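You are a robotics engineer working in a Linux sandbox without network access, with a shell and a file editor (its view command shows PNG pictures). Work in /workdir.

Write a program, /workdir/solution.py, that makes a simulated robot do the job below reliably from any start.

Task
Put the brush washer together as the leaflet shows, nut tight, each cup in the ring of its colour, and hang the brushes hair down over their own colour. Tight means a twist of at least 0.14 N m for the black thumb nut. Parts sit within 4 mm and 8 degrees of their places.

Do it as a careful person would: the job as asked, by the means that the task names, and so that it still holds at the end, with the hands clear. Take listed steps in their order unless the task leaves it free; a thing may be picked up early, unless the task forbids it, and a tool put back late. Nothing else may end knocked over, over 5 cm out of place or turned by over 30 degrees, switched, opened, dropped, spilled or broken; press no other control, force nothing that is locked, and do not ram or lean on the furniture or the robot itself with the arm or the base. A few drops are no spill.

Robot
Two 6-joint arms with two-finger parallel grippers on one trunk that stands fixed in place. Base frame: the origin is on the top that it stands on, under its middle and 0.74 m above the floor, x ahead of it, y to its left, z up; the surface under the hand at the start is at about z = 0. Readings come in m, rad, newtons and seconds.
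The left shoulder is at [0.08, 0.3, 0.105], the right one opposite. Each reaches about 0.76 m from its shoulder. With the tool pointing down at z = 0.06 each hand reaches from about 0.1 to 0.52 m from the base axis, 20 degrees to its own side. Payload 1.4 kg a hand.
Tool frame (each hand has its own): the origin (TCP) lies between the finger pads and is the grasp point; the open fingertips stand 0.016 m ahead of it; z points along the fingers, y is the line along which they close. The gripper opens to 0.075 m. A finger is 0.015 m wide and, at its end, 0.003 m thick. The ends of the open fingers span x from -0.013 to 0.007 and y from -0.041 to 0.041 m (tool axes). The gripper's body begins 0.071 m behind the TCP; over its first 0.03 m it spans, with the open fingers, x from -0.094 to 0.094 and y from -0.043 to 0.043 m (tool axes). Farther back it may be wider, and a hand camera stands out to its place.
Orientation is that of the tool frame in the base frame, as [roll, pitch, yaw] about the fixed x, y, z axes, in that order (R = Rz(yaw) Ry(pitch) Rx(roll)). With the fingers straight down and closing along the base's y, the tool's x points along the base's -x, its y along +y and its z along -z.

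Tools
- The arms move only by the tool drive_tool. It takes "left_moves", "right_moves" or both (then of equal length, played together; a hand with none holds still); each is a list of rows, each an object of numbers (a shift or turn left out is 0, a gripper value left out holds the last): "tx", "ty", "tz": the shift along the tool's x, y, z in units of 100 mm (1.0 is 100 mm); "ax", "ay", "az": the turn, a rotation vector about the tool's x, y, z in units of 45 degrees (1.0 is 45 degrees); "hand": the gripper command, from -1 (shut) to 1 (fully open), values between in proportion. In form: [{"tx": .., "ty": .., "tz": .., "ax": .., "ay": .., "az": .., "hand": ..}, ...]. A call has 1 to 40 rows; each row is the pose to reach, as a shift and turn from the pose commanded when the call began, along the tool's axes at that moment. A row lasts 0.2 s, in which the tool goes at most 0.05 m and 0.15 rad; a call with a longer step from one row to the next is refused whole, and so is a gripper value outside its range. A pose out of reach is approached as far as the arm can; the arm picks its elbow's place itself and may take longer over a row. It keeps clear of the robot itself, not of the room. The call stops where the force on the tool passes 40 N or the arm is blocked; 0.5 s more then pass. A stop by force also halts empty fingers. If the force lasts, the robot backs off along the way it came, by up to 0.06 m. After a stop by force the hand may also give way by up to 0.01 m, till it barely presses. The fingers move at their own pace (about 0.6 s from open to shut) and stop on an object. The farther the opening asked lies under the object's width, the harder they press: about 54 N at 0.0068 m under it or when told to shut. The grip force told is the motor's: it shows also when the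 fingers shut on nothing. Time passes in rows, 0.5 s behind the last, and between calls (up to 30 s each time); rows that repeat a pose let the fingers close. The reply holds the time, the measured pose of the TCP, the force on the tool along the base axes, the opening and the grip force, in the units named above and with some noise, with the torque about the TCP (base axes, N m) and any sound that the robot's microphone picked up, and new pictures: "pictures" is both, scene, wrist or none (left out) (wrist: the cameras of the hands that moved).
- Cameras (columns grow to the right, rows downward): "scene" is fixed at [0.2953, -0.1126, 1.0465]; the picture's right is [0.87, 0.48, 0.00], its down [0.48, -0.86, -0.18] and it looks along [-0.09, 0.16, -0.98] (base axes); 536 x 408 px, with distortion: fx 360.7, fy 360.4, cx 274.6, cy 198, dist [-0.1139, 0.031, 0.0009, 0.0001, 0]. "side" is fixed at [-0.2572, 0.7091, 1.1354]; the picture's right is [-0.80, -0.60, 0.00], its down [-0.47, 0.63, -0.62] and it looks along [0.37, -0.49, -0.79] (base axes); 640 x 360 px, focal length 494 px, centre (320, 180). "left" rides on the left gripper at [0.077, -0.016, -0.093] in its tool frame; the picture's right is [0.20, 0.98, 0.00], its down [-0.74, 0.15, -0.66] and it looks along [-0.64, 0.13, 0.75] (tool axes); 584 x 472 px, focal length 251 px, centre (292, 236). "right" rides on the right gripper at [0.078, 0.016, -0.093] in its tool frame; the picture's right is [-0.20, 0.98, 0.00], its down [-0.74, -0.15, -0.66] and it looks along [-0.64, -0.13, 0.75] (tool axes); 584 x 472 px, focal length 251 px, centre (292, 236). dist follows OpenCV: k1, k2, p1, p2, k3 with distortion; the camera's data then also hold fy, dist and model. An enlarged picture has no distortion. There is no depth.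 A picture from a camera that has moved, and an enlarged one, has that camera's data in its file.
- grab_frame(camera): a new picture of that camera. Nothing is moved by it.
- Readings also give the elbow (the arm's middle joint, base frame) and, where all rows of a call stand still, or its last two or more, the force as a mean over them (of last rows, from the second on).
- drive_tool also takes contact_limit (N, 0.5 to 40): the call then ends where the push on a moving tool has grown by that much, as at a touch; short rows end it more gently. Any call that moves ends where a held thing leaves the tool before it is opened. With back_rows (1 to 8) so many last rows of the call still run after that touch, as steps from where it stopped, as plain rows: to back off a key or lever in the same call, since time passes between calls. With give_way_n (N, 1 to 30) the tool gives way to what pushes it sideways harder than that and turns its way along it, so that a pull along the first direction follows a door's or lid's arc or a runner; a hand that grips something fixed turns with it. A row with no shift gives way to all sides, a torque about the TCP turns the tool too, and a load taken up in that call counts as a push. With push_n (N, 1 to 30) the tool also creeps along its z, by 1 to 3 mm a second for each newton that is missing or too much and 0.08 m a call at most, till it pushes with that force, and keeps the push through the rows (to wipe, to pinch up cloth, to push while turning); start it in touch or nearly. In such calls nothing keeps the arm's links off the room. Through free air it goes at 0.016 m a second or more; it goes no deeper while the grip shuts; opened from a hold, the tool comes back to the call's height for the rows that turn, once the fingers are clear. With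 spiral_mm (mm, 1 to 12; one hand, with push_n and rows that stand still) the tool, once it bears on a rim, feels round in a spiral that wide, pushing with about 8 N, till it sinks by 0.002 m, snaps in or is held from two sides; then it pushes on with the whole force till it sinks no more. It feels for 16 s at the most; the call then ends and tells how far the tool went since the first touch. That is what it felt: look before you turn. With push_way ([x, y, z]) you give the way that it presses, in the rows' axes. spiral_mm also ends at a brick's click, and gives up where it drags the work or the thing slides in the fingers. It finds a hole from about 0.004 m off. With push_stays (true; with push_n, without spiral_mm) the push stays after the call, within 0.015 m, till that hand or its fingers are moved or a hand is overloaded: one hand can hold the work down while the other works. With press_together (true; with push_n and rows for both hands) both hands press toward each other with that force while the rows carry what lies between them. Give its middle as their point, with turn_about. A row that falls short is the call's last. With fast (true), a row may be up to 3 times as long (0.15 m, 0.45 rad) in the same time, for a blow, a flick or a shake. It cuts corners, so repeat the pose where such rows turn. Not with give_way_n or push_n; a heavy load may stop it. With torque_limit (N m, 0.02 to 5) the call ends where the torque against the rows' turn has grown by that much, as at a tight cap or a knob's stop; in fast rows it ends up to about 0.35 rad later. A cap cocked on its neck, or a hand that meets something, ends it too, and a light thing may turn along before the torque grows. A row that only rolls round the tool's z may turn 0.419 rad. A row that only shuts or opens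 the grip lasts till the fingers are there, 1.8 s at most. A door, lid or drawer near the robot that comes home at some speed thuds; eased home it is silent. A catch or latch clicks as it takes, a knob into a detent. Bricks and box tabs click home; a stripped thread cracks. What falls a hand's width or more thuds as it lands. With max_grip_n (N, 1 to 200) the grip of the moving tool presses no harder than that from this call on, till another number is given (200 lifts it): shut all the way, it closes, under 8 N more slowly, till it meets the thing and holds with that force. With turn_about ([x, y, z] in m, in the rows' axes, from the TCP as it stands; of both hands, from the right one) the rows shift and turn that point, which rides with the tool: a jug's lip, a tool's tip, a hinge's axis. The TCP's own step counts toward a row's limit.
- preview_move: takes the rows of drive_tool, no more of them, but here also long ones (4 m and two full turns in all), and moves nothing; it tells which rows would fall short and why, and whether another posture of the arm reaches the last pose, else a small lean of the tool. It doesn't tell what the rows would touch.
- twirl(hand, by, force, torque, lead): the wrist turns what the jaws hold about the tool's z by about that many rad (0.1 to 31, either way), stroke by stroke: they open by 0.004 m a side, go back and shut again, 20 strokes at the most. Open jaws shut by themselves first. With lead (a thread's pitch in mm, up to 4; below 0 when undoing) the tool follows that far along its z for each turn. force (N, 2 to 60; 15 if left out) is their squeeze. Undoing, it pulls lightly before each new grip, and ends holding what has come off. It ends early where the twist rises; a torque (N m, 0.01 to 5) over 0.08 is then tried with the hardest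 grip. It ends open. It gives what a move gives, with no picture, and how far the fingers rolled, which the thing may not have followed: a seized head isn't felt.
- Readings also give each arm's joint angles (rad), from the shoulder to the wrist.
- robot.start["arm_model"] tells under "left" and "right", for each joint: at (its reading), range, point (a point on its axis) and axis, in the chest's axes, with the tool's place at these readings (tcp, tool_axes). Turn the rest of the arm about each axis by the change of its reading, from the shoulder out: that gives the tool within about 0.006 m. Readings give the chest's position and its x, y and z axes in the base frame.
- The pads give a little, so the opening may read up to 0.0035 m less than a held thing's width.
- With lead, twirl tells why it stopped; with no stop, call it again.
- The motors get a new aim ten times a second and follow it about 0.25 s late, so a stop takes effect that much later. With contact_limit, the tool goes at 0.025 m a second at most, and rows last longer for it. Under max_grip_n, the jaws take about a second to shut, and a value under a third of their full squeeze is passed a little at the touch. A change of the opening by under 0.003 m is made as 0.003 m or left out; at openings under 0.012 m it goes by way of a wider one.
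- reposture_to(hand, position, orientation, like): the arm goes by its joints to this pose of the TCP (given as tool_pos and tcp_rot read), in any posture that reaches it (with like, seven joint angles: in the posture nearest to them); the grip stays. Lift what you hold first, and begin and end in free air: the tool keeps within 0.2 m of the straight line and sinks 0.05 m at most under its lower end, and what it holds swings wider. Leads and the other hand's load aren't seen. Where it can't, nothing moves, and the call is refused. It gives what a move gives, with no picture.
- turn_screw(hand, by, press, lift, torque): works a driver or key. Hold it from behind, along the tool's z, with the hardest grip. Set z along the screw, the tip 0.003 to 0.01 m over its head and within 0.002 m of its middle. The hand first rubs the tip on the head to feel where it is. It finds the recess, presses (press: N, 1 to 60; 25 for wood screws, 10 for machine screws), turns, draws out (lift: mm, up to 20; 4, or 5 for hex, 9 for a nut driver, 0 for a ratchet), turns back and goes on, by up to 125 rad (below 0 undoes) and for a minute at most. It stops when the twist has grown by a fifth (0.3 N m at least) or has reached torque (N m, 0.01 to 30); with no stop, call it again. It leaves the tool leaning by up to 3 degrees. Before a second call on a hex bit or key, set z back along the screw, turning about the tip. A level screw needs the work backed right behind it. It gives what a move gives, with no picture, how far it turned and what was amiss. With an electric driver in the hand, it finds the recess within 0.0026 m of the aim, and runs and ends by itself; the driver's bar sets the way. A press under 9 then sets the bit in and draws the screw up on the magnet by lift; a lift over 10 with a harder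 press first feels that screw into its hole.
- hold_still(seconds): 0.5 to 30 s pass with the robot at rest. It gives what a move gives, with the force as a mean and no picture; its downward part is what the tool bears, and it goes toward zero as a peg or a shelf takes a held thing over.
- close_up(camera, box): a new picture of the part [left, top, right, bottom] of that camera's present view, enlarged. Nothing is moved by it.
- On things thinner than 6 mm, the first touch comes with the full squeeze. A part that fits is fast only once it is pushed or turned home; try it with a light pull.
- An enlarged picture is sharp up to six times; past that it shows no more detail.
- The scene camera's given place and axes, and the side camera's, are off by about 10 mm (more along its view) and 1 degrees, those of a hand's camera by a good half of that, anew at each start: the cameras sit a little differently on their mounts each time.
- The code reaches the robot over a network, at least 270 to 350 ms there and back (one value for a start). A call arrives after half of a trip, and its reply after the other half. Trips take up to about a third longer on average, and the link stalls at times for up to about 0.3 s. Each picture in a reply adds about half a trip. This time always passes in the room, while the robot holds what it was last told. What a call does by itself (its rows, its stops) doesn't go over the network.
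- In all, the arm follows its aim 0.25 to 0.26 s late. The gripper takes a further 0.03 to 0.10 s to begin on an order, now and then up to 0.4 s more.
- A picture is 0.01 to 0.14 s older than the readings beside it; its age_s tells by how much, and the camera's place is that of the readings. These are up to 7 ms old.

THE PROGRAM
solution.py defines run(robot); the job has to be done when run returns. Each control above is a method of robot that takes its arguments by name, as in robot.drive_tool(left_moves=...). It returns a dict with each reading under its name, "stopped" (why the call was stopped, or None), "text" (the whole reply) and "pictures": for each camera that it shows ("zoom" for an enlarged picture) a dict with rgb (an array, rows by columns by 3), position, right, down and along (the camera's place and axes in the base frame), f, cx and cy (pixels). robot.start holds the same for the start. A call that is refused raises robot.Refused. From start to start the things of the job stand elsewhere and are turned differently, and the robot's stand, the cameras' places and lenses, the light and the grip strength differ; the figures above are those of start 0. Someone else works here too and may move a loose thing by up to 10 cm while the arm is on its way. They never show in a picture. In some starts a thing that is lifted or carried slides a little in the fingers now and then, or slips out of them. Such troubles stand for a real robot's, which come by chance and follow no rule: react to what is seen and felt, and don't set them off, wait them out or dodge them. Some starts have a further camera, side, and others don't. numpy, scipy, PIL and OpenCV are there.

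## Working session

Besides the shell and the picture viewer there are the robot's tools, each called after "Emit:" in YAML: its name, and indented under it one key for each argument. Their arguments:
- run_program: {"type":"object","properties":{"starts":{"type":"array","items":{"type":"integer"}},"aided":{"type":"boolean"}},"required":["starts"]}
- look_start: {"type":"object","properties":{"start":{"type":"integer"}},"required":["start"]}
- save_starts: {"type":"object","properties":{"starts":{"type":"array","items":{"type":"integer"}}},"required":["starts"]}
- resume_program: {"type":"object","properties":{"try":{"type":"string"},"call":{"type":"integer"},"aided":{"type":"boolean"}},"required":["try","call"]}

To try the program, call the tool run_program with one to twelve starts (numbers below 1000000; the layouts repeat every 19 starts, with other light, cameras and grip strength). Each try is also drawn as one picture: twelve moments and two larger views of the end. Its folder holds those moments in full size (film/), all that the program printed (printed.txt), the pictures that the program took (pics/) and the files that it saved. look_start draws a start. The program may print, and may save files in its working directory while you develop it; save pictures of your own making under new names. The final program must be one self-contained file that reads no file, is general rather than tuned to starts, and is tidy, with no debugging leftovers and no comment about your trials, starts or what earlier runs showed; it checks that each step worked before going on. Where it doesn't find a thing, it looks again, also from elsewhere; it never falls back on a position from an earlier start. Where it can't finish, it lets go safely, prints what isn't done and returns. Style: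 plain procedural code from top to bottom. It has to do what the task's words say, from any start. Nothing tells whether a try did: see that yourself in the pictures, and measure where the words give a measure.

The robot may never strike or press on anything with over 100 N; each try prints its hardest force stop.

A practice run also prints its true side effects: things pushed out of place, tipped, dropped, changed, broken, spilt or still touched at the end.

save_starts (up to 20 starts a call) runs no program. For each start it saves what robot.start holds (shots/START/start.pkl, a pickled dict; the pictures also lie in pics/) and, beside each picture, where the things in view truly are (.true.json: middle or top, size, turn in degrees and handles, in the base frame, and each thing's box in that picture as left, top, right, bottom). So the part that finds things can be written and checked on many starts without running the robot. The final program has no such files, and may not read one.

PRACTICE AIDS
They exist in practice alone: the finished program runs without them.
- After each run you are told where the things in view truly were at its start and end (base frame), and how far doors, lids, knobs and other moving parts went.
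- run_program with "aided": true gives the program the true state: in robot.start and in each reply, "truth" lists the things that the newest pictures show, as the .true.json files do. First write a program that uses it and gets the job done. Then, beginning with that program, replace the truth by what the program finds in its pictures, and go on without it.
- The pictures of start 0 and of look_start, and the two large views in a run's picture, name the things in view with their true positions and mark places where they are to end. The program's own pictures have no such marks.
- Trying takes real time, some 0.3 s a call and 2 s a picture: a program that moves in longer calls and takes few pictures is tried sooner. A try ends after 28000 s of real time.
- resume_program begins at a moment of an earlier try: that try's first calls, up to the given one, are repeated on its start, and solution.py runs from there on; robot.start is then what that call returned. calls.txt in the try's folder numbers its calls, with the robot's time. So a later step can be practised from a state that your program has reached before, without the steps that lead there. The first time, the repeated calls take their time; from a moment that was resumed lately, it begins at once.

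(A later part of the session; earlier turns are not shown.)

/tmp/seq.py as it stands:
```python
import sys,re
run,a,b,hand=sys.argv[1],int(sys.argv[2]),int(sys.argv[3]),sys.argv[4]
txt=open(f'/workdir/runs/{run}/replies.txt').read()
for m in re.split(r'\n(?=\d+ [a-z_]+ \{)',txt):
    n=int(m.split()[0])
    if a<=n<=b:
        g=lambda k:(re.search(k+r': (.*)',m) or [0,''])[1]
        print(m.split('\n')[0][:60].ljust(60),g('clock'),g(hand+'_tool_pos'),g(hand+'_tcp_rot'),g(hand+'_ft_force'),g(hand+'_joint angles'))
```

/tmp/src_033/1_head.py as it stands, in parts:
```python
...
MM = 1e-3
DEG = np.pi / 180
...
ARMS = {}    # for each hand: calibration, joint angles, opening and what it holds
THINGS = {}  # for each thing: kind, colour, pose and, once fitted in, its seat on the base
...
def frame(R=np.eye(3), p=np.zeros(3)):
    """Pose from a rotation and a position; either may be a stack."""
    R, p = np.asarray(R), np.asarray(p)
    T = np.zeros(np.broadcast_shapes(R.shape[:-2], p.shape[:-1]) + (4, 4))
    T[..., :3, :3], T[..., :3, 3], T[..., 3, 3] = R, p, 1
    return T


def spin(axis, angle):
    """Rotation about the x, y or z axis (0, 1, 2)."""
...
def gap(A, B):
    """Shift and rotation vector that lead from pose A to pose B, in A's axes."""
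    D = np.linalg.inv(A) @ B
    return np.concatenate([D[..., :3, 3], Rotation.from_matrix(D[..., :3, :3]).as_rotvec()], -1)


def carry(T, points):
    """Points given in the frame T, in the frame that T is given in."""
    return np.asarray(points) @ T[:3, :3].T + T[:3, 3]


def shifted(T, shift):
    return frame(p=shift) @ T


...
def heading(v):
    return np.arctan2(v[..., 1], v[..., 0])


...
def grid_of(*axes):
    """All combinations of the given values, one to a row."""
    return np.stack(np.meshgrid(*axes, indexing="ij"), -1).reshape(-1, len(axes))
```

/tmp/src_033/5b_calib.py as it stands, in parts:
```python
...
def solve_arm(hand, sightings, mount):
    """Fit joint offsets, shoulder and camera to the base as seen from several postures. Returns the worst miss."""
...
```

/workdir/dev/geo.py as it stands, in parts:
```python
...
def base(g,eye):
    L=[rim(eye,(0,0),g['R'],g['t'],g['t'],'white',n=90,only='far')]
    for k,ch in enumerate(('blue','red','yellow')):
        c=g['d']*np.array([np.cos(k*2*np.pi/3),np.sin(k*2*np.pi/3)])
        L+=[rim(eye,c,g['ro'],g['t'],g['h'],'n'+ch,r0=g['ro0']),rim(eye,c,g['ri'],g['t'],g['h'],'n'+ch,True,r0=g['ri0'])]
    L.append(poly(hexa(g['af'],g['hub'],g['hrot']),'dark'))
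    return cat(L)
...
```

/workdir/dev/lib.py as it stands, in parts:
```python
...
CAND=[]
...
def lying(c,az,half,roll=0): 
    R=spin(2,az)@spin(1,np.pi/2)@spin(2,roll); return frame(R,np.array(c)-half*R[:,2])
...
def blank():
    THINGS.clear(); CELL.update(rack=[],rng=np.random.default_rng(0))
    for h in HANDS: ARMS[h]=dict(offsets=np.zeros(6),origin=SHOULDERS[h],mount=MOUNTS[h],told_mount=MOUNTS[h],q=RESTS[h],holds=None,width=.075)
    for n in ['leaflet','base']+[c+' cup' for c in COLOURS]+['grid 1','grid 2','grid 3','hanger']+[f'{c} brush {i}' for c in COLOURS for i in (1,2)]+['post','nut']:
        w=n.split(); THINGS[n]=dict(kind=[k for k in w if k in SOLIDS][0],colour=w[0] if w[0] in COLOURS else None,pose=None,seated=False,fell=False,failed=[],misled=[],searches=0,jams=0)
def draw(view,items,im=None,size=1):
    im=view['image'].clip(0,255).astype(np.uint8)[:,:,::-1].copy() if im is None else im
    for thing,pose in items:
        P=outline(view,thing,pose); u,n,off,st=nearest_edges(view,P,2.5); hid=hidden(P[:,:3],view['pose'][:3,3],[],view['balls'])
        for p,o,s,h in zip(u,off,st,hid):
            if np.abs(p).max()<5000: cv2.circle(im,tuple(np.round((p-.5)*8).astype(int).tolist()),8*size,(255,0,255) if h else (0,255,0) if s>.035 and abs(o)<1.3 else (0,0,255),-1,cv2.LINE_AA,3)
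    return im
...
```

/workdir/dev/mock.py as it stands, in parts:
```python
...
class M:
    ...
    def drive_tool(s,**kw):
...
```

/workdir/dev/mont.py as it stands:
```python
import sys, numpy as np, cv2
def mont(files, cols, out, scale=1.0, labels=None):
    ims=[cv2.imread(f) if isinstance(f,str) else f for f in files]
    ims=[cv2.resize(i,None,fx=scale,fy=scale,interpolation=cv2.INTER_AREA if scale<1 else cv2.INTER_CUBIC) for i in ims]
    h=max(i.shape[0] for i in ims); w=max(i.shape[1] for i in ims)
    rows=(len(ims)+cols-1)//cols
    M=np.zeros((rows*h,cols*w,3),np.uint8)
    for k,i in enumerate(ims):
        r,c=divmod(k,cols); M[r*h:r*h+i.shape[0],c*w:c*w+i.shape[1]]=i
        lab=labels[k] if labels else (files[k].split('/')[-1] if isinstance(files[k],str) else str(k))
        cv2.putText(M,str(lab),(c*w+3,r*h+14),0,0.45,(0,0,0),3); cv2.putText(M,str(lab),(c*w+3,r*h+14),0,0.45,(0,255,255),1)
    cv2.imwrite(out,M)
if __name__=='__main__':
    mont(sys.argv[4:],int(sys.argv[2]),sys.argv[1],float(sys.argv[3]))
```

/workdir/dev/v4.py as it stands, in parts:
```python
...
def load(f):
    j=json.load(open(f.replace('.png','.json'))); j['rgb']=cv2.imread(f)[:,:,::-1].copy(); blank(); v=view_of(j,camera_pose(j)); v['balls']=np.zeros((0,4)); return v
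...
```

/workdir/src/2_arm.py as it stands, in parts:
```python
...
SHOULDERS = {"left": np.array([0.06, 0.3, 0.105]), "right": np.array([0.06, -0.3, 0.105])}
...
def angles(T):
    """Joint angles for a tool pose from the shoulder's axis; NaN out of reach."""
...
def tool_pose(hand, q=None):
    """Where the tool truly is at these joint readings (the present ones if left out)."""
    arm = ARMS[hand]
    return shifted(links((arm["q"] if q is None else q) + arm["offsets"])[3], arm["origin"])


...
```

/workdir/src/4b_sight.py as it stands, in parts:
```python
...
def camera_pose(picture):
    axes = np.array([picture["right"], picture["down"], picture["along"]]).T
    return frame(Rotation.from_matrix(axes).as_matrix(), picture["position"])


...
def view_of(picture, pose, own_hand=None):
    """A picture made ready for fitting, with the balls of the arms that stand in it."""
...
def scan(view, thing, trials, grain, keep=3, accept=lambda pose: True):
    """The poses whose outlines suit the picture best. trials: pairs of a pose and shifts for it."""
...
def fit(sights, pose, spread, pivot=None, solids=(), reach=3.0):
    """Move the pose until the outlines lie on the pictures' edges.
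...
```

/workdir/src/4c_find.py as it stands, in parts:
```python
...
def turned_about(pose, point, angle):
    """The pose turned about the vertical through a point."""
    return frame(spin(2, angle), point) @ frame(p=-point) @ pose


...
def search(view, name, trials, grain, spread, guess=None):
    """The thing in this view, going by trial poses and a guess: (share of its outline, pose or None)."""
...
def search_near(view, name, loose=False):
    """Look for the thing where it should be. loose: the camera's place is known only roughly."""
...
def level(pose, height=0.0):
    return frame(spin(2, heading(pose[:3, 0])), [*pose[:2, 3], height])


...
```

View /workdir/view/m2.png

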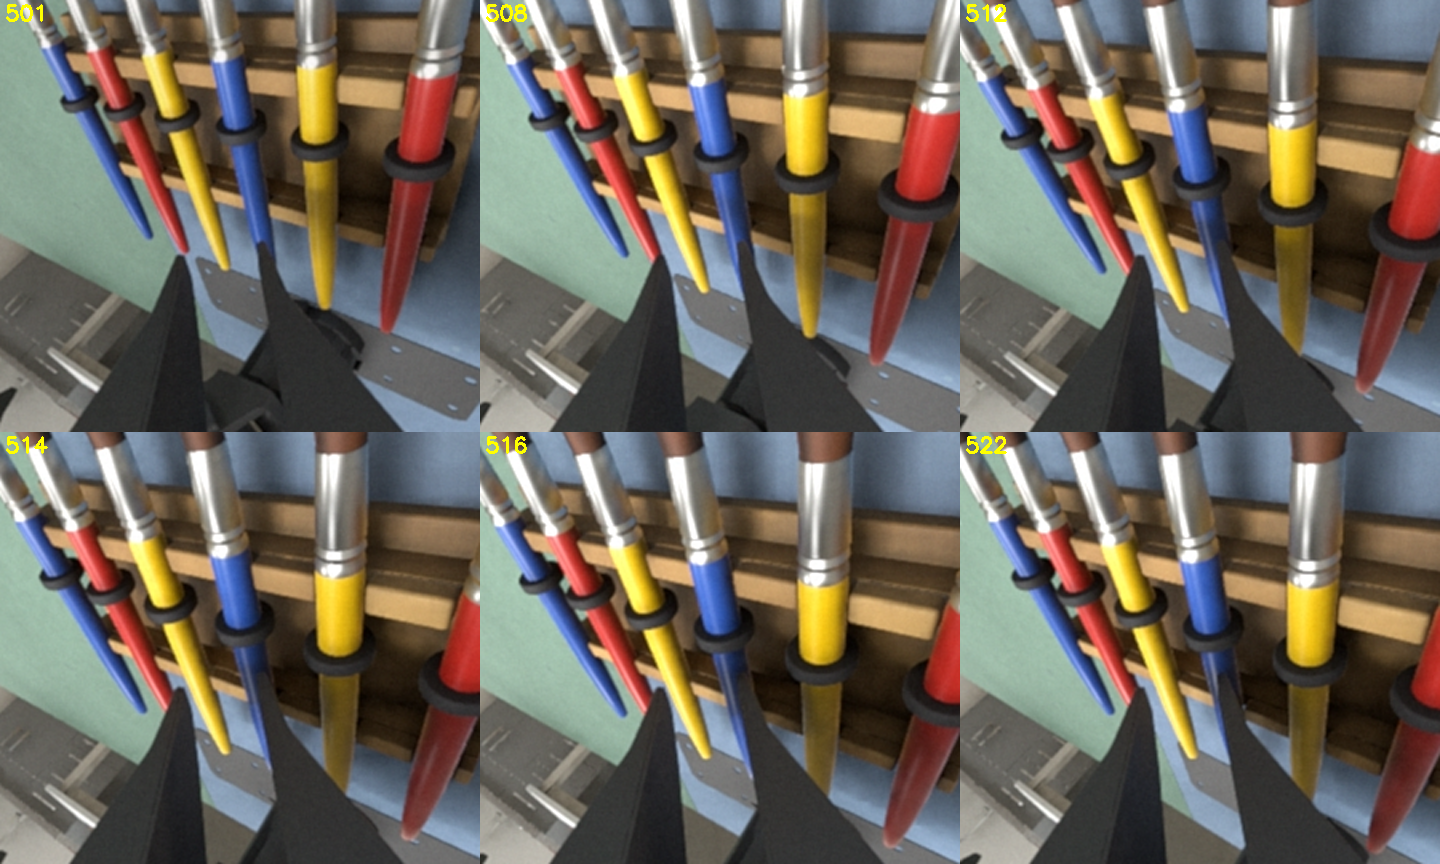

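```bash
cd /workdir; cat dev/lib.py; head -60 runs/034_start135/calls.txt | tr '\n' ';'; ls runs/034_start135/pics | grep png | head -50 | tr '\n' ' '; cat runs/037_start135/pics/501_right.json
```

```text
import json,time,sys,pickle,glob
for f in sorted(glob.glob('/workdir/src/[1-5]*.py')): exec(compile(open(f).read(),f,'exec'))
from mont import mont
MOUNTS = {"left": nudge([0.07751, -0.0161, -0.09337, -0.59918, -0.48836, 1.30371]), "right": nudge([0.0776, 0.01614, -0.09269, -0.51459, -0.63262, 1.68974])}
CELL['felt']=[]
def fix_arms():
    for h in HANDS: ARMS[h].setdefault('told_mount',MOUNTS[h])
np.set_printoptions(precision=2,suppress=True,linewidth=200); cv2.setNumThreads(1)
CAND=[]
def dev_candidate(view,name,pose,share): CAND.append((name,pose,share))
def unpack(v): return dict(v,size=np.array(v['image'].shape[1::-1]),image=v['image'].astype(np.float32),slopes={})
def lying(c,az,half,roll=0): 
    R=spin(2,az)@spin(1,np.pi/2)@spin(2,roll); return frame(R,np.array(c)-half*R[:,2])
def truths(s):
    T=json.load(open(f'/workdir/shots/{s}/pics/000_scene.true.json'))['things']; out={}
    for cam in ('side','left','right'):
        for t in json.load(open(f'/workdir/shots/{s}/pics/000_{cam}.true.json'))['things']:
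            if not any(t['centre']==u['centre'] for u in T): T.append(t)
    for t in T:
        kind=[k for k in ('base','cup','grid','post','hanger','nut','brush') if k in t['name']][0]; c=np.array(t['centre']); y=t['yaw']*DEG
        col=[k for k in COLOURS if k in t['name']]; name=(col[0]+' ' if col else '')+kind
        if kind in('grid','brush'): name+=' %d'%(1+sum(n.startswith(name) for n in out))
        if kind=='post': P=lying(c,y+np.pi,.063,np.pi/2)
        elif kind=='brush': P=lying(c,y-np.pi/2,.085)
        elif kind=='hanger': P=frame(spin(2,y+np.pi/2),np.array(t['handles'][0])*[1,1,0])
        else: P=frame(spin(2,y+np.pi/2),c*[1,1,0])
        out[name]=dict(kind=kind,pose=P,colour=col[0] if col else None)
    return out
def blank():
    THINGS.clear(); CELL.update(rack=[],rng=np.random.default_rng(0))
    for h in HANDS: ARMS[h]=dict(offsets=np.zeros(6),origin=SHOULDERS[h],mount=MOUNTS[h],told_mount=MOUNTS[h],q=RESTS[h],holds=None,width=.075)
    for n in ['leaflet','base']+[c+' cup' for c in COLOURS]+['grid 1','grid 2','grid 3','hanger']+[f'{c} brush {i}' for c in COLOURS for i in (1,2)]+['post','nut']:
        w=n.split(); THINGS[n]=dict(kind=[k for k in w if k in SOLIDS][0],colour=w[0] if w[0] in COLOURS else None,pose=None,seated=False,fell=False,failed=[],misled=[],searches=0,jams=0)
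def draw(view,items,im=None,size=1):
    im=view['image'].clip(0,255).astype(np.uint8)[:,:,::-1].copy() if im is None else im
    for thing,pose in items:
        P=outline(view,thing,pose); u,n,off,st=nearest_edges(view,P,2.5); hid=hidden(P[:,:3],view['pose'][:3,3],[],view['balls'])
        for p,o,s,h in zip(u,off,st,hid):
            if np.abs(p).max()<5000: cv2.circle(im,tuple(np.round((p-.5)*8).astype(int).tolist()),8*size,(255,0,255) if h else (0,255,0) if s>.035 and abs(o)<1.3 else (0,0,255),-1,cv2.LINE_AA,3)
    return im
POST=[]
def dev_post(*a): POST.append(np.round(a,2))
def load_ck(f):
    n,a,t,c=pickle.load(open(f,'rb')); ARMS.update(a); THINGS.clear(); THINGS.update(t); CELL.update(c)
    for x in THINGS.values(): x.setdefault('fell',False); x.setdefault('misled',[])
    fix_arms()
def load_view(f):
    d=pickle.load(open(f,'rb')); THINGS.clear(); THINGS.update(d['THINGS']); ARMS.update(d['ARMS']); CELL['rack']=d['rack']; d['view']=unpack(d['view'])
    for x in THINGS.values(): x.setdefault('fell',False); x.setdefault('misled',[])
    fix_arms()
    return d
1 1.0 s reposture_to;2 5.6 s drive_tool;3 6.6 s reposture_to;4 9.6 s drive_tool;5 9.9 s close_up;6 10.6 s close_up;7 11.2 s close_up;8 11.7 s close_up;9 12.4 s close_up;10 13.0 s close_up;11 13.6 s close_up;12 14.2 s close_up;13 14.8 s close_up;14 36.1 s drive_tool;15 36.4 s close_up;16 38.2 s drive_tool;17 38.6 s close_up;18 44.8 s drive_tool;19 45.1 s close_up;20 50.5 s drive_tool;21 50.9 s close_up;22 55.9 s drive_tool;23 56.2 s close_up;24 61.1 s drive_tool;25 61.4 s close_up;26 67.3 s drive_tool;27 67.6 s close_up;28 74.7 s drive_tool;29 75.0 s close_up;30 77.2 s drive_tool;31 77.6 s close_up;32 79.4 s drive_tool;33 79.7 s close_up;34 85.8 s drive_tool;35 86.1 s close_up;36 89.2 s drive_tool;37 89.5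 s close_up;38 92.7 s drive_tool;39 93.0 s close_up;40 97.1 s drive_tool;41 97.4 s close_up;42 105.3 s drive_tool;43 105.7 s close_up;44 114.2 s drive_tool;45 114.5 s close_up;46 122.6 s drive_tool;47 122.9 s close_up;48 124.5 s drive_tool;49 126.9 s drive_tool;50 129.5 s drive_tool;51 131.8 s drive_tool;52 132.1 s close_up;53 141.8 s drive_tool;54 142.2 s close_up;55 148.6 s drive_tool;56 148.9 s close_up;57 149.5 s close_up;58 151.0 s drive_tool;59 152.2 s drive_tool;60 153.2 s drive_tool;000_left.png 000_right.png 000_scene.png 000_side.png 006_zoom.png 007_zoom.png 009_zoom.png 010_zoom.png 011_zoom.png 012_zoom.png 013_zoom.png 014_zoom.png 015_zoom.png 018_zoom.png 020_zoom.png 023_zoom.png 026_zoom.png 029_zoom.png 032_zoom.png 035_zoom.png 038_zoom.png 040_zoom.png 042_zoom.png 046_zoom.png 048_zoom.png 051_zoom.png 053_zoom.png 056_zoom.png 059_zoom.png 062_zoom.png 068_zoom.png 071_zoom.png 073_zoom.png 074_zoom.png 084_zoom.png 085_zoom.png 086_zoom.png 090_zoom.png 091_zoom.png 099_zoom.png 111_zoom.png 112_zoom.png 115_zoom.png 125_zoom.png 134_zoom.png 138_zoom.png 148_zoom.png 152_zoom.png 155_zoom.png 156_zoom.png {"position": [0.3122, 0.2224, 0.1274], "right": [-0.234, -0.8292, -0.5075], "down": [-0.5806, -0.2995, 0.7571], "along": [-0.7798, 0.4719, -0.4114], "f": 250.8, "cx": 292.0, "cy": 236.0, "age_s": 0.027}
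```

```bash
cd /workdir/dev; export OMP_NUM_THREADS=1; cat > x1.py <<'EOF'
from lib import *
from PIL import Image
D='/workdir/runs/034_start135/pics/'
def pic(n,d=D): 
    p=json.load(open(d+n+'.json')); p['rgb']=np.array(Image.open(d+n+'.png').convert('RGB')); return p
def dev_note(*a,**k): print(*a)
blank(); hand='right'; arm=ARMS[hand]
st=pic('000_right')
# told mount from the task text
R=np.array([[-0.20,0.98,0.0],[-0.74,-0.15,-0.66],[-0.64,-0.13,0.75]]).T
p501=pic('501_right','/workdir/runs/037_start135/pics/')
T=frame(Rotation.from_euler('xyz',[-2.534,0.192,0.087]).as_matrix(),[0.2174,0.2813,0.077])
arm['told_mount']=arm['mount']=np.linalg.inv(T)@camera_pose(p501); print(arm['mount'][:3,3])
def view(p):
    arm['q']=angles(shifted(camera_pose(p)@np.linalg.inv(arm['told_mount']),-SHOULDERS[hand]))
    return view_of(p,tool_pose(hand)@arm['mount'],hand)
sights=[]
for n,w in (('040_zoom',.03),('042_zoom',.075)):
    arm['width']=w; sights.append((dict(view(pic(n)),pose=arm['told_mount'],balls=()),dict(kind='fingers',opening=w)))
steps=np.arange(-0.0165,0.017,0.0015)
starts=[s for v,f in sights for s in scan(v,f,[(np.eye(4),grid_of(steps,steps,steps))],0.001,keep=2)]
seen,share=max([fit(sights,s,[8,8,8,.5,.5,.5],np.eye(4),reach=2.5) for s in starts],key=lambda i:i[1])
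print(share,gap(np.eye(4),seen)/([MM]*3+[DEG]*3)); arm['mount']=np.linalg.inv(seen)@arm['told_mount']
THINGS['base']['pose']=frame(spin(2,-1*DEG),[.331,.112,0]); mount=arm['mount']; sightings=[]; base=THINGS['base']
for n in ('046_zoom','048_zoom','051_zoom','053_zoom','056_zoom'):
    v=view(pic(n)); reach=0.06 if len(sightings)<2 else .03; steps=np.arange(-reach,reach+1e-6,.004)
    trials=[(turned_about(base['pose'],base['pose'][:3,3],t*DEG),grid_of(steps,steps,np.arange(-2,3)*reach/4)) for t in (-6,0,6)]
    pose=search(v,'base',trials,.004,[15,15,15,5,5,5])[1]; pose=fit([(v,base)],pose,[15,15,15,5,5,5],reach=2)[0]
    sightings.append((arm['q'],np.linalg.inv(v['pose'])@pose)); solve_arm(hand,sightings,mount)
true=frame(spin(2,-1*DEG),[.331,.112,0]); change=level(true)@np.linalg.inv(level(base['pose']))
arm['origin']=carry(change,arm['origin']); arm['offsets'][0]+=heading(change[:3,0]); base['pose']=true
pickle.dump(dict(ARMS),open('/tmp/arms135.pkl','wb'))
arm['width']=.024
P=lying([.215,.317,.022],(-89-90)*DEG,.085)
ims=[]
for p in (pic('497_zoom'),p501,pic('514_right','/workdir/runs/037_start135/pics/')):
    v=view(p); th=THINGS['blue brush 1']; th['pose']=P; CAND.clear()
    pose=search_near(v,'blue brush 1'); print([(round(c[2],2),(c[1]-P)[:3,3]/MM) for c in CAND])
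    pt=carry(pose,[0,0,.094]); print('q',arm['q'],'found-true',(pt-carry(P,[0,0,.094]))/MM,'in tool',carry(np.linalg.inv(tool_pose(hand)),pt)/MM,'true in tool',carry(np.linalg.inv(tool_pose(hand)),carry(P,[0,0,.094]))/MM)
    ims.append(draw(v,[(th,pose)]))
cv2.imwrite('/workdir/view/m3.png',np.hstack(ims))
EOF
timeout 300 python3 x1.py
```

```text
[ 0.08  0.02 -0.09]
0.9133858267716536 [-4.23 -1.01 -2.44 -0.22 -0.15 -0.17]Traceback (most recent call last):
  File "/workdir/dev/x1.py", line 29, in <module>
    sightings.append((arm['q'],np.linalg.inv(v['pose'])@pose)); solve_arm(hand,sightings,mount)
                                                                ~~~~~~~~~^^^^^^^^^^^^^^^^^^^^^^
  File "/workdir/src/5b_calib.py", line 68, in solve_arm
    dev_note("solve", hand, len(q), np.abs(solution.fun[:6 * len(q)]).max(), arm["offsets"] / DEG, (arm["origin"] - SHOULDERS[hand]) / MM, solution.x[9:15], pose[:2, 3] / MM)  #DEV
    ^^^^^^^^
NameError: name 'dev_note' is not defined. Did you mean: 'dev_post'?
```

```bash
cd /workdir/dev; export OMP_NUM_THREADS=1; sed -i 's/^def dev_note(\*a,\*\*k): print(\*a)/import lib; lib.dev_note=lambda *a,**k: print(*a)/' x1.py; timeout 300 python3 x1.py
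```

```text
[ 0.08  0.02 -0.09]
0.9133858267716536 [-4.23 -1.01 -2.44 -0.22 -0.15 -0.17]
solve right 1 0.21395447108653634 [ 0.05 -0.16 -0.26 -2.38 -0.92 -2.28] [-9.55  3.53 -0.74] [-0.01 -0.02  0.01 -0.12 -0.04 -0.16] [337.02 111.27]
solve right 2 0.6703691063600828 [ 0.08  0.07  0.7  -4.03 -1.34 -1.05] [-12.29   3.61   4.63] [ 0.14  0.26  0.22 -0.41  0.23 -0.01] [338.9  114.21]
solve right 3 1.2571335663451397 [ 0.03  0.25  1.17 -4.17 -0.74 -2.26] [-11.11   3.22   7.61] [ 0.01  0.4  -0.51 -0.18 -0.04 -0.19] [336.99 113.  ]
solve right 4 1.8162621147788902 [ 0.04  0.34  1.25 -4.29 -0.61 -2.5 ] [-11.31   2.99   8.12] [ 0.31 -0.11 -0.57 -0.01  0.66  0.02] [335.13 113.44]
solve right 5 1.996381661484586 [ 0.04  0.39  1.17 -4.33 -0.51 -2.24] [-11.74   2.56   7.4 ] [ 1.04 -0.16 -0.25 -0.05  0.75 -0.76] [334.48 114.09]
[(np.float64(0.49), array([-0.07,  0.56,  1.17])), (np.float64(0.85), array([-0.08,  4.25,  3.95])), (np.float64(0.88), array([0.07, 3.86, 4.33]))]
q [ 1.27  0.76  1.06  0.81  0.37 -1.81] found-true [0.06 4.21 4.08] in tool [15.68  3.78 78.79] true in tool [15.69  9.6  79.58]
[(np.float64(0.34), array([-0.38,  0.55,  1.52])), (np.float64(0.32), array([ -8.79,  19.79, -11.4 ])), (np.float64(0.83), array([-0.54,  4.2 ,  4.23])), (np.float64(0.55), array([14.69, 14.61, -9.34]))]
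q [ 1.27  0.85  0.95  0.82  0.37 -1.79] found-true [-0.55  4.75  4.25] in tool [ 8.7  12.96 61.61] true in tool [ 9.31 19.3  62.03]
[(np.float64(0.29), array([-1.87,  2.2 , -0.47])), (np.float64(0.81), array([-0.43,  3.13,  5.05])), (np.float64(0.42), array([-9.3 , 11.48, -7.14])), (np.float64(0.37), array([19.45, 26.32, -9.65])), (np.float64(0.22), array([-16.58,  -8.55,  -1.25]))]
q [ 1.28  0.97  0.85  0.8   0.37 -1.79] found-true [-0.44  3.83  4.61] in tool [ 1.94 12.23 25.83] true in tool [ 2.59 18.07 27.09]
```

```bash
cd /workdir; cat > /tmp/st2.py <<'EOF'
import glob,re,numpy as np,json
from scipy.spatial.transform import Rotation as Ro
np.set_printoptions(precision=1,suppress=True,linewidth=200)
out=[]
for f in sorted(glob.glob('/workdir/runs/03[012]_start*/log.txt')):
    L=open(f).read().split('\n')
    rep={int(m.split()[0]):m for m in re.split(r'\n(?=\d+ [a-z_]+ \{)',open(f.replace('log','replies')).read())}
    def pose(n,h):
        return np.array(json.loads(re.search(h+r'_tool_pos: (.*)',rep[n])[1])),Ro.from_euler('xyz',json.loads(re.search(h+r'_tcp_rot: (.*)',rep[n])[1])).as_matrix()
    for i,l in enumerate(L):
        m=re.match(r'\[(\d+) .*?\] gripped (.*) (left|right) ([\d.]+) \[(.*?)\] tilt/lean \[(.*?)\]',l)
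        if m:
            s=[x for x in L[max(0,i-4):i] if ' seen ' in x][-1]
            n0,n1,h=int(s[1:].split()[0]),int(m[1]),m[3]
            try:
                p,R=pose(n1,h); goal=p-R@np.array(m[5].split(),float)[:3]*1e-3
                up=np.array([0,0,1.])-R[:,1]*R[2,1]; up/=np.linalg.norm(up)
                seq=[R.T@(pose(n0+1,h)[0]-goal-0.0455*up)*1e3]+[R.T@(pose(n,h)[0]-goal)*1e3 for n in range(n0+2,n1,2)]
            except Exception as e: continue
            out.append((f.split('/')[3],m[2],h,np.array(seq)))
for h in ('left','right'):
    r=[x for x in out if x[2]==h]
    a=np.array([x[3][0] for x in r]); b=np.array([x[3][1] for x in r])
    print(h,len(r),'at 45mm rms',np.sqrt((a**2).mean(0)),'max',np.abs(a).max(0),'first descent rms',np.sqrt((b**2).mean(0)),'max',np.abs(b).max(0),'corr',[np.corrcoef(a[:,k],b[:,k])[0,1].round(2) for k in range(3)])
for x in sorted(out,key=lambda x:-np.abs(x[3][1]).max())[:22]: print(x[0],x[1],x[2],*x[3])
EOF
python3 /tmp/st2.py
```

```text
left 369 at 45mm rms [1.5 2.1 1.4] max [6.2 7.1 5.7] first descent rms [1.1 1.  1. ] max [2.9 3.3 5.8] corr [np.float64(0.18), np.float64(-0.08), np.float64(0.11)]
right 129 at 45mm rms [1.9 2.1 1.5] max [6.3 5.  4.2] first descent rms [1.3 1.2 1.5] max [6.  5.1 5.2] corr [np.float64(0.44), np.float64(0.2), np.float64(0.41)]
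031_start105 red cup right [ 5.  -4.8 -0.6] [ 6.  -2.8  1.2] [-1.7  0.2  0.3]
032_start118 first yellow brush left [ 4.1 -3.9 -0.3] [-1.2  0.2 -5.8]
030_start23 post right [-0.8 -0.7  1.2] [-2.6 -1.7  5.2] [0.1 1.5 0. ]
031_start103 first blue brush right [-0.9 -1.6 -0.8] [-1.9 -5.1  1.8] [ 0.3 -0.8  0.9]
032_start116 second blue brush right [-0.4  1.7 -3.1] [-2.3 -1.5 -5. ] [-1.4 -2.1 -3.8] [-0.2 -2.7 -1.9] [ 0.1 -2.9 -1.4]
030_start1 nut left [ 1.8 -1.8  4.2] [2.  2.6 4.8] [0.1 1.4 2.7] [-0.6  0.4  0.1]
031_start106 post left [-1.1  0.7  3.1] [ 2.6  0.1 -4.7] [ 1.4  1.9 -1.7]
031_start111 grid for the yellow cup right [2.4 0.9 2.5] [ 3.5 -0.2  4.7] [ 1.  -0.6  1.4]
031_start108 second red brush right [4.8 1.5 0.9] [ 4.6 -0.6 -0.3] [ 0.9  1.3 -1.4] [-1.   1.9 -1.2]
031_start100 second red brush right [-1.9  2.4 -2.4] [-0.1 -3.2 -4.3] [-0.6 -3.5 -3.4] [-0.3 -3.6 -3.4] [-0.4 -3.7 -2.9]
032_start116 first yellow brush right [ 0.2  0.7 -4.2] [-0.8 -3.6 -4. ] [-1.1  1.9 -0.8] [-1.6 -1.9 -1.5]
032_start115 red cup right [ 5.  -2.4  0.5] [ 4.  -1.2  0.2] [ 1.8 -2.6  2. ] [-0.1 -1.   1.1]
030_start20 post left [-1.  -2.5  4.8] [ 1.5  0.6 -3.8] [ 1.2  1.7 -1. ]
031_start111 second yellow brush right [ 6.3 -4.2 -4.2] [ 2.5 -0.2 -3.5] [ 1.1 -0.7 -1.8]
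032_start122 first yellow brush right [-2.6  0.9 -2.5] [-1.9 -1.2 -3.3] [-1.8  0.6 -1.4]
031_start102 first blue brush left [-1.3 -1.7  0.4] [ 0.  -3.3 -0.6] [ 1.   0.9 -0.5]
032_start116 post left [-1.7 -0.3  0.5] [ 0.  -3.2  1.5] [ 1.3  0.5 -1.1]
030_start23 first blue brush right [-0.5 -1.3 -1.8] [-2.6 -3.  -2. ] [ 1.1 -2.3 -3.4] [-0.5 -1.9 -0.1]
031_start100 first yellow brush right [ 0.5  3.  -0.7] [-0.3 -2.5 -3. ] [-1.1  0.4 -0.6]
031_start107 first blue brush left [ 1.9  2.3 -0.5] [ 2.9 -0.3  0.5] [-0.8 -0.1  0.3]
031_start108 first red brush left [ 2.1 -1.6 -0.7] [0.8 2.9 0.4] [-0.4 -0.5  0.5]
032_start113 red cup left [ 0.6 -1.4  0.7] [-2.8  1.2 -1.3] [-0.4 -1.4  1.4]
```

```bash
cd /workdir; grep -n "stop " runs/032_start116/log.txt | cut -c1-200 | head; python3 /tmp/seq.py 032_start116 385 404 right | cut -c1-200; grep -h "commanded pose" runs/032_start116/replies.txt | sort | uniq -c | cut -c1-250
```

```text
248:[392 876s cpu83]   stop left stopped in row 17 (left hand): the torque grew by the amount asked; the commanded pose is now the measured one F [-0.6  0.   0. ] lag [ -57.   -87.9  104.5   72.2  -54
250:[397 885s cpu83]   stop left stopped in row 4 (left hand): the torque grew by the amount asked; the commanded pose is now the measured one F [ 1.7 -1.6  0.3] lag [-171.5  -34.4   35.1   17.  -175.
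252:[402 893s cpu83]   stop left stopped in row 4 (left hand): the torque grew by the amount asked; the commanded pose is now the measured one F [-0.1  1.   0.2] lag [-172.1  -41.    39.9   27.1 -170.
385 drive_tool {'left_moves': 2, 'max_grip_n': 200}          852.9 [0.204, -0.4861, 0.2209] [-3.138, 0.496, 2.232] [0.5, -0.1, -0.3] [-0.911, -0.354, 0.0, 1.756, 1.244, 1.573, -0.002]
386 drive_tool {'left_moves': 14, 'fast': True}              856.6 [0.204, -0.4861, 0.2209] [-3.138, 0.496, 2.232] [0.4, -0.9, 0.0] [-0.911, -0.354, 0.0, 1.756, 1.244, 1.573, -0.002]
387 drive_tool {'left_moves': 2, 'max_grip_n': 25}           858.6 [0.204, -0.4861, 0.2209] [-3.138, 0.496, 2.232] [0.7, -0.3, 0.0] [-0.911, -0.354, 0.0, 1.756, 1.244, 1.573, -0.002]
388 drive_tool {'left_moves': 26, 'torque_limit': 0.22}      864.7 [0.204, -0.4861, 0.2209] [-3.138, 0.496, 2.232] [0.3, 0.4, -0.6] [-0.911, -0.354, 0.0, 1.756, 1.244, 1.573, -0.002]
389 drive_tool {'left_moves': 2, 'max_grip_n': 200}          866.1 [0.204, -0.4861, 0.2209] [-3.138, 0.496, 2.232] [0.6, -0.4, 0.0] [-0.911, -0.354, 0.0, 1.756, 1.244, 1.573, -0.002]
390 drive_tool {'left_moves': 14, 'fast': True}              869.8 [0.204, -0.4861, 0.2209] [-3.138, 0.496, 2.232] [0.3, 0.9, -0.3] [-0.911, -0.354, 0.0, 1.756, 1.244, 1.573, -0.002]
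391 drive_tool {'left_moves': 2, 'max_grip_n': 25}           871.8 [0.204, -0.4861, 0.2209] [-3.138, 0.496, 2.232] [-0.2, -0.3, 0.0] [-0.911, -0.354, 0.0, 1.756, 1.244, 1.573, -0.002]
392 drive_tool {'left_moves': 26, 'torque_limit': 0.22}      876.4 [0.204, -0.4861, 0.2209] [-3.138, 0.496, 2.232] [-0.1, -0.3, 0.2] [-0.911, -0.354, 0.0, 1.756, 1.244, 1.573, -0.002]
393 drive_tool {'left_moves': 2, 'max_grip_n': 200}          877.9 [0.204, -0.4861, 0.2209] [-3.138, 0.496, 2.232] [0.1, 0.3, 0.6] [-0.911, -0.354, 0.0, 1.756, 1.244, 1.573, -0.002]
394 reposture_to {'hand': 'left', 'position': [0.32979999999 878.9 [0.204, -0.4861, 0.2209] [-3.138, 0.496, 2.232] [0.1, 0.1, -1.1] [-0.911, -0.354, 0.0, 1.756, 1.244, 1.573, -0.002]
395 drive_tool {'left_moves': 9, 'fast': True}               881.6 [0.204, -0.4861, 0.2209] [-3.138, 0.496, 2.232] [0.4, -0.2, -0.3] [-0.911, -0.354, 0.0, 1.756, 1.244, 1.573, -0.002]
396 drive_tool {'left_moves': 2, 'max_grip_n': 25}           883.6 [0.204, -0.4861, 0.2209] [-3.138, 0.496, 2.232] [0.0, 0.1, 0.1] [-0.911, -0.354, 0.0, 1.756, 1.244, 1.573, -0.002]
397 drive_tool {'left_moves': 26, 'torque_limit': 0.22}      885.2 [0.2039, -0.4861, 0.2209] [-3.138, 0.496, 2.232] [0.0, -0.3, 0.4] [-0.911, -0.354, 0.0, 1.756, 1.244, 1.573, -0.002]
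398 drive_tool {'left_moves': 2, 'max_grip_n': 200}          886.6 [0.204, -0.4861, 0.2209] [-3.138, 0.496, 2.232] [-0.5, -0.7, 0.4] [-0.911, -0.354, 0.0, 1.756, 1.244, 1.573, -0.002]
399 reposture_to {'hand': 'left', 'position': [0.33420000000 887.6 [0.204, -0.4861, 0.2209] [-3.138, 0.496, 2.232] [0.3, -1.0, 0.0] [-0.911, -0.354, 0.0, 1.756, 1.244, 1.573, -0.002]
400 drive_tool {'left_moves': 2, 'fast': True}               888.9 [0.204, -0.4861, 0.2209] [-3.138, 0.496, 2.232] [0.1, -0.3, -0.2] [-0.911, -0.354, 0.0, 1.756, 1.244, 1.573, -0.002]
401 drive_tool {'left_moves': 2, 'max_grip_n': 25}           890.9 [0.204, -0.4861, 0.2209] [-3.138, 0.496, 2.232] [0.4, -0.9, -0.2] [-0.911, -0.354, 0.0, 1.756, 1.244, 1.573, -0.002]
402 drive_tool {'left_moves': 26, 'torque_limit': 0.22}      892.7 [0.204, -0.4861, 0.2209] [-3.138, 0.496, 2.232] [0.4, 0.5, 0.1] [-0.911, -0.354, 0.0, 1.756, 1.244, 1.573, -0.002]
403 drive_tool {'left_moves': 2, 'max_grip_n': 200}          894.1 [0.204, -0.4861, 0.2209] [-3.138, 0.496, 2.232] [-0.7, -0.3, 0.3] [-0.911, -0.354, 0.0, 1.756, 1.244, 1.573, -0.002]
404 reposture_to {'hand': 'left', 'position': [0.33430000000 895.2 [0.204, -0.4861, 0.2209] [-3.138, 0.496, 2.232] [-0.6, -0.3, -0.4] [-0.911, -0.354, 0.0, 1.756, 1.244, 1.573, -0.002]
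      1 stopped in row 17 (left hand): the torque grew by the amount asked; the commanded pose is now the measured one
      2 stopped in row 4 (left hand): the torque grew by the amount asked; the commanded pose is now the measured one
```

```bash
cd /workdir; cat > solution.py <<'EOF'
import numpy as np
def run(robot):
    def go(sign):
        r = robot.drive_tool(right_moves=[dict(ty=sign * 0.25 * k) for k in range(1, 13)])
        print(sign, r["right_tool_pos"], r["right_tcp_rot"], r["stopped"])
    for k in range(3):
        go(1); go(-1)
    for k in range(3):
        r = robot.drive_tool(left_moves=[dict(az=(-1) ** k * 0.1 * j) for j in range(1, 6)], torque_limit=0.02)
        if not r["stopped"]:
            r = robot.drive_tool(left_moves=[dict(tz=0.1 * j) for j in range(1, 15)], contact_limit=3)
            robot.drive_tool(left_moves=[dict(tz=-0.1 * j) for j in range(1, 3)])
        print("left:", r["stopped"])
        go(1); go(-1)
EOF
```

```text
(no output)
```

Emit:
run_program:
  starts: [135]
  aided: true

```text
start 135: the program ran to its end; ended at 60 s after 21 calls; force stops 0; side effects: none; picture: runs/038_start135/film.png
truly, at the start (base frame, m): brush washer base middle [0.331, 0.112, 0.018], turned -91.0 degrees; blue rinsing cup middle [0.09, 0.039, 0.023], turned -96.0 degrees; rinsing grid middle [0.208, -0.177, 0.027], turned 0.0 degrees; blue ringed brush middle [0.215, 0.317, 0.022], turned -89.0 degrees; blue ringed brush middle [0.214, 0.41, 0.022], turned -89.0 degrees; red rinsing cup middle [0.391, -0.074, 0.023], turned -22.0 degrees; rinsing grid middle [0.283, -0.078, 0.027], turned -179.0 degrees; red ringed brush middle [0.216, 0.255, 0.022], turned -89.0 degrees; red ringed brush middle [0.214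, 0.379, 0.022], turned -89.0 degrees; yellow rinsing cup middle [0.195, -0.034, 0.023], turned -111.0 degrees; rinsing grid middle [0.475, -0.129, 0.027], turned 77.0 degrees; yellow ringed brush middle [0.216, 0.286, 0.022], turned -89.0 degrees; yellow ringed brush middle [0.215, 0.348, 0.022], turned -89.0 degrees; hexagonal post middle [0.482, 0.143, 0.008], turned 99.0 degrees; three-armed hanger middle [0.522, 0.389, 0.01], turned 167.0 degrees; black thumb nut middle [0.326, -0.145, 0.008], turned -120.0 degrees
truly, at the end (base frame, m): brush washer base middle [0.331, 0.112, 0.018], turned -91.0 degrees; blue rinsing cup middle [0.09, 0.039, 0.023], turned -96.0 degrees; rinsing grid middle [0.208, -0.177, 0.027], turned 0.0 degrees; blue ringed brush middle [0.215, 0.317, 0.022], turned -89.0 degrees; blue ringed brush middle [0.214, 0.41, 0.022], turned -89.0 degrees; red rinsing cup middle [0.391, -0.074, 0.023], turned -22.0 degrees; rinsing grid middle [0.283, -0.078, 0.027], turned -179.0 degrees; red ringed brush middle [0.216, 0.255, 0.022], turned -89.0 degrees; red ringed brush middle [0.214, 0.379, 0.022], turned -89.0 degrees; yellow rinsing cup middle [0.195, -0.034, 0.023], turned -111.0 degrees; rinsing grid middle [0.475, -0.129, 0.027], turned 77.0 degrees; yellow ringed brush middle [0.216, 0.286, 0.022], turned -89.0 degrees; yellow ringed brush middle [0.215, 0.348, 0.022], turned -89.0 degrees; hexagonal post middle [0.482, 0.143, 0.008], turned 99.0 degrees; three-armed hanger middle [0.522, 0.389, 0.01], turned 167.0 degrees; black thumb nut middle [0.326, -0.145, 0.008], turned -120.0 degrees
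1 [0.3962, -0.1137, 0.1254] [3.131, -0.012, -3.138] None
-1 [0.3943, -0.4103, 0.1232] [3.135, -0.011, 3.138] None
1 [0.3974, -0.1128, 0.1277] [3.127, -0.003, -3.136] None
-1 [0.3942, -0.4102, 0.1224] [3.134, -0.012, 3.135] None
1 [0.3957, -0.1159, 0.1268] [3.129, -0.011, 3.14] None
-1 [0.3923, -0.413, 0.1213] [3.135, -0.01, 3.135] None
left: stopped in row 2 (left hand): the force on the tool changed by as much as was asked; the commanded pose now lies on the row's line, as far along as the tool got
1 [0.3933, -0.1138, 0.1258] [3.129, -0.007, 3.137] None
-1 [0.392, -0.4136, 0.1235] [3.138, -0.005, 3.131] None
left: stopped in row 2 (left hand): the force on the tool changed by as much as was asked; the commanded pose now lies on the row's line, as far along as the tool got
1 [0.3964, -0.1137, 0.1273] [3.128, 0.0, 3.133] None
-1 [0.3903, -0.4138, 0.1236] [3.14, 0.002, 3.128] None
left: None
1 [0.3942, -0.1138, 0.1273] [3.128, 0.0, 3.133] None
-1 [0.3904, -0.4144, 0.125] [3.14, 0.002, 3.127] None
```

```bash
cd /workdir; cp /tmp/solution_clean_034.py solution.py; cat runs/038_start135/printed.txt
```

```text
1 [0.3962, -0.1137, 0.1254] [3.131, -0.012, -3.138] None
-1 [0.3943, -0.4103, 0.1232] [3.135, -0.011, 3.138] None
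1 [0.3974, -0.1128, 0.1277] [3.127, -0.003, -3.136] None
-1 [0.3942, -0.4102, 0.1224] [3.134, -0.012, 3.135] None
1 [0.3957, -0.1159, 0.1268] [3.129, -0.011, 3.14] None
-1 [0.3923, -0.413, 0.1213] [3.135, -0.01, 3.135] None
left: stopped in row 2 (left hand): the force on the tool changed by as much as was asked; the commanded pose now lies on the row's line, as far along as the tool got
1 [0.3933, -0.1138, 0.1258] [3.129, -0.007, 3.137] None
-1 [0.392, -0.4136, 0.1235] [3.138, -0.005, 3.131] None
left: stopped in row 2 (left hand): the force on the tool changed by as much as was asked; the commanded pose now lies on the row's line, as far along as the tool got
1 [0.3964, -0.1137, 0.1273] [3.128, 0.0, 3.133] None
-1 [0.3903, -0.4138, 0.1236] [3.14, 0.002, 3.128] None
left: None
1 [0.3942, -0.1138, 0.1273] [3.128, 0.0, 3.133] None
-1 [0.3904, -0.4144, 0.125] [3.14, 0.002, 3.127] None
```

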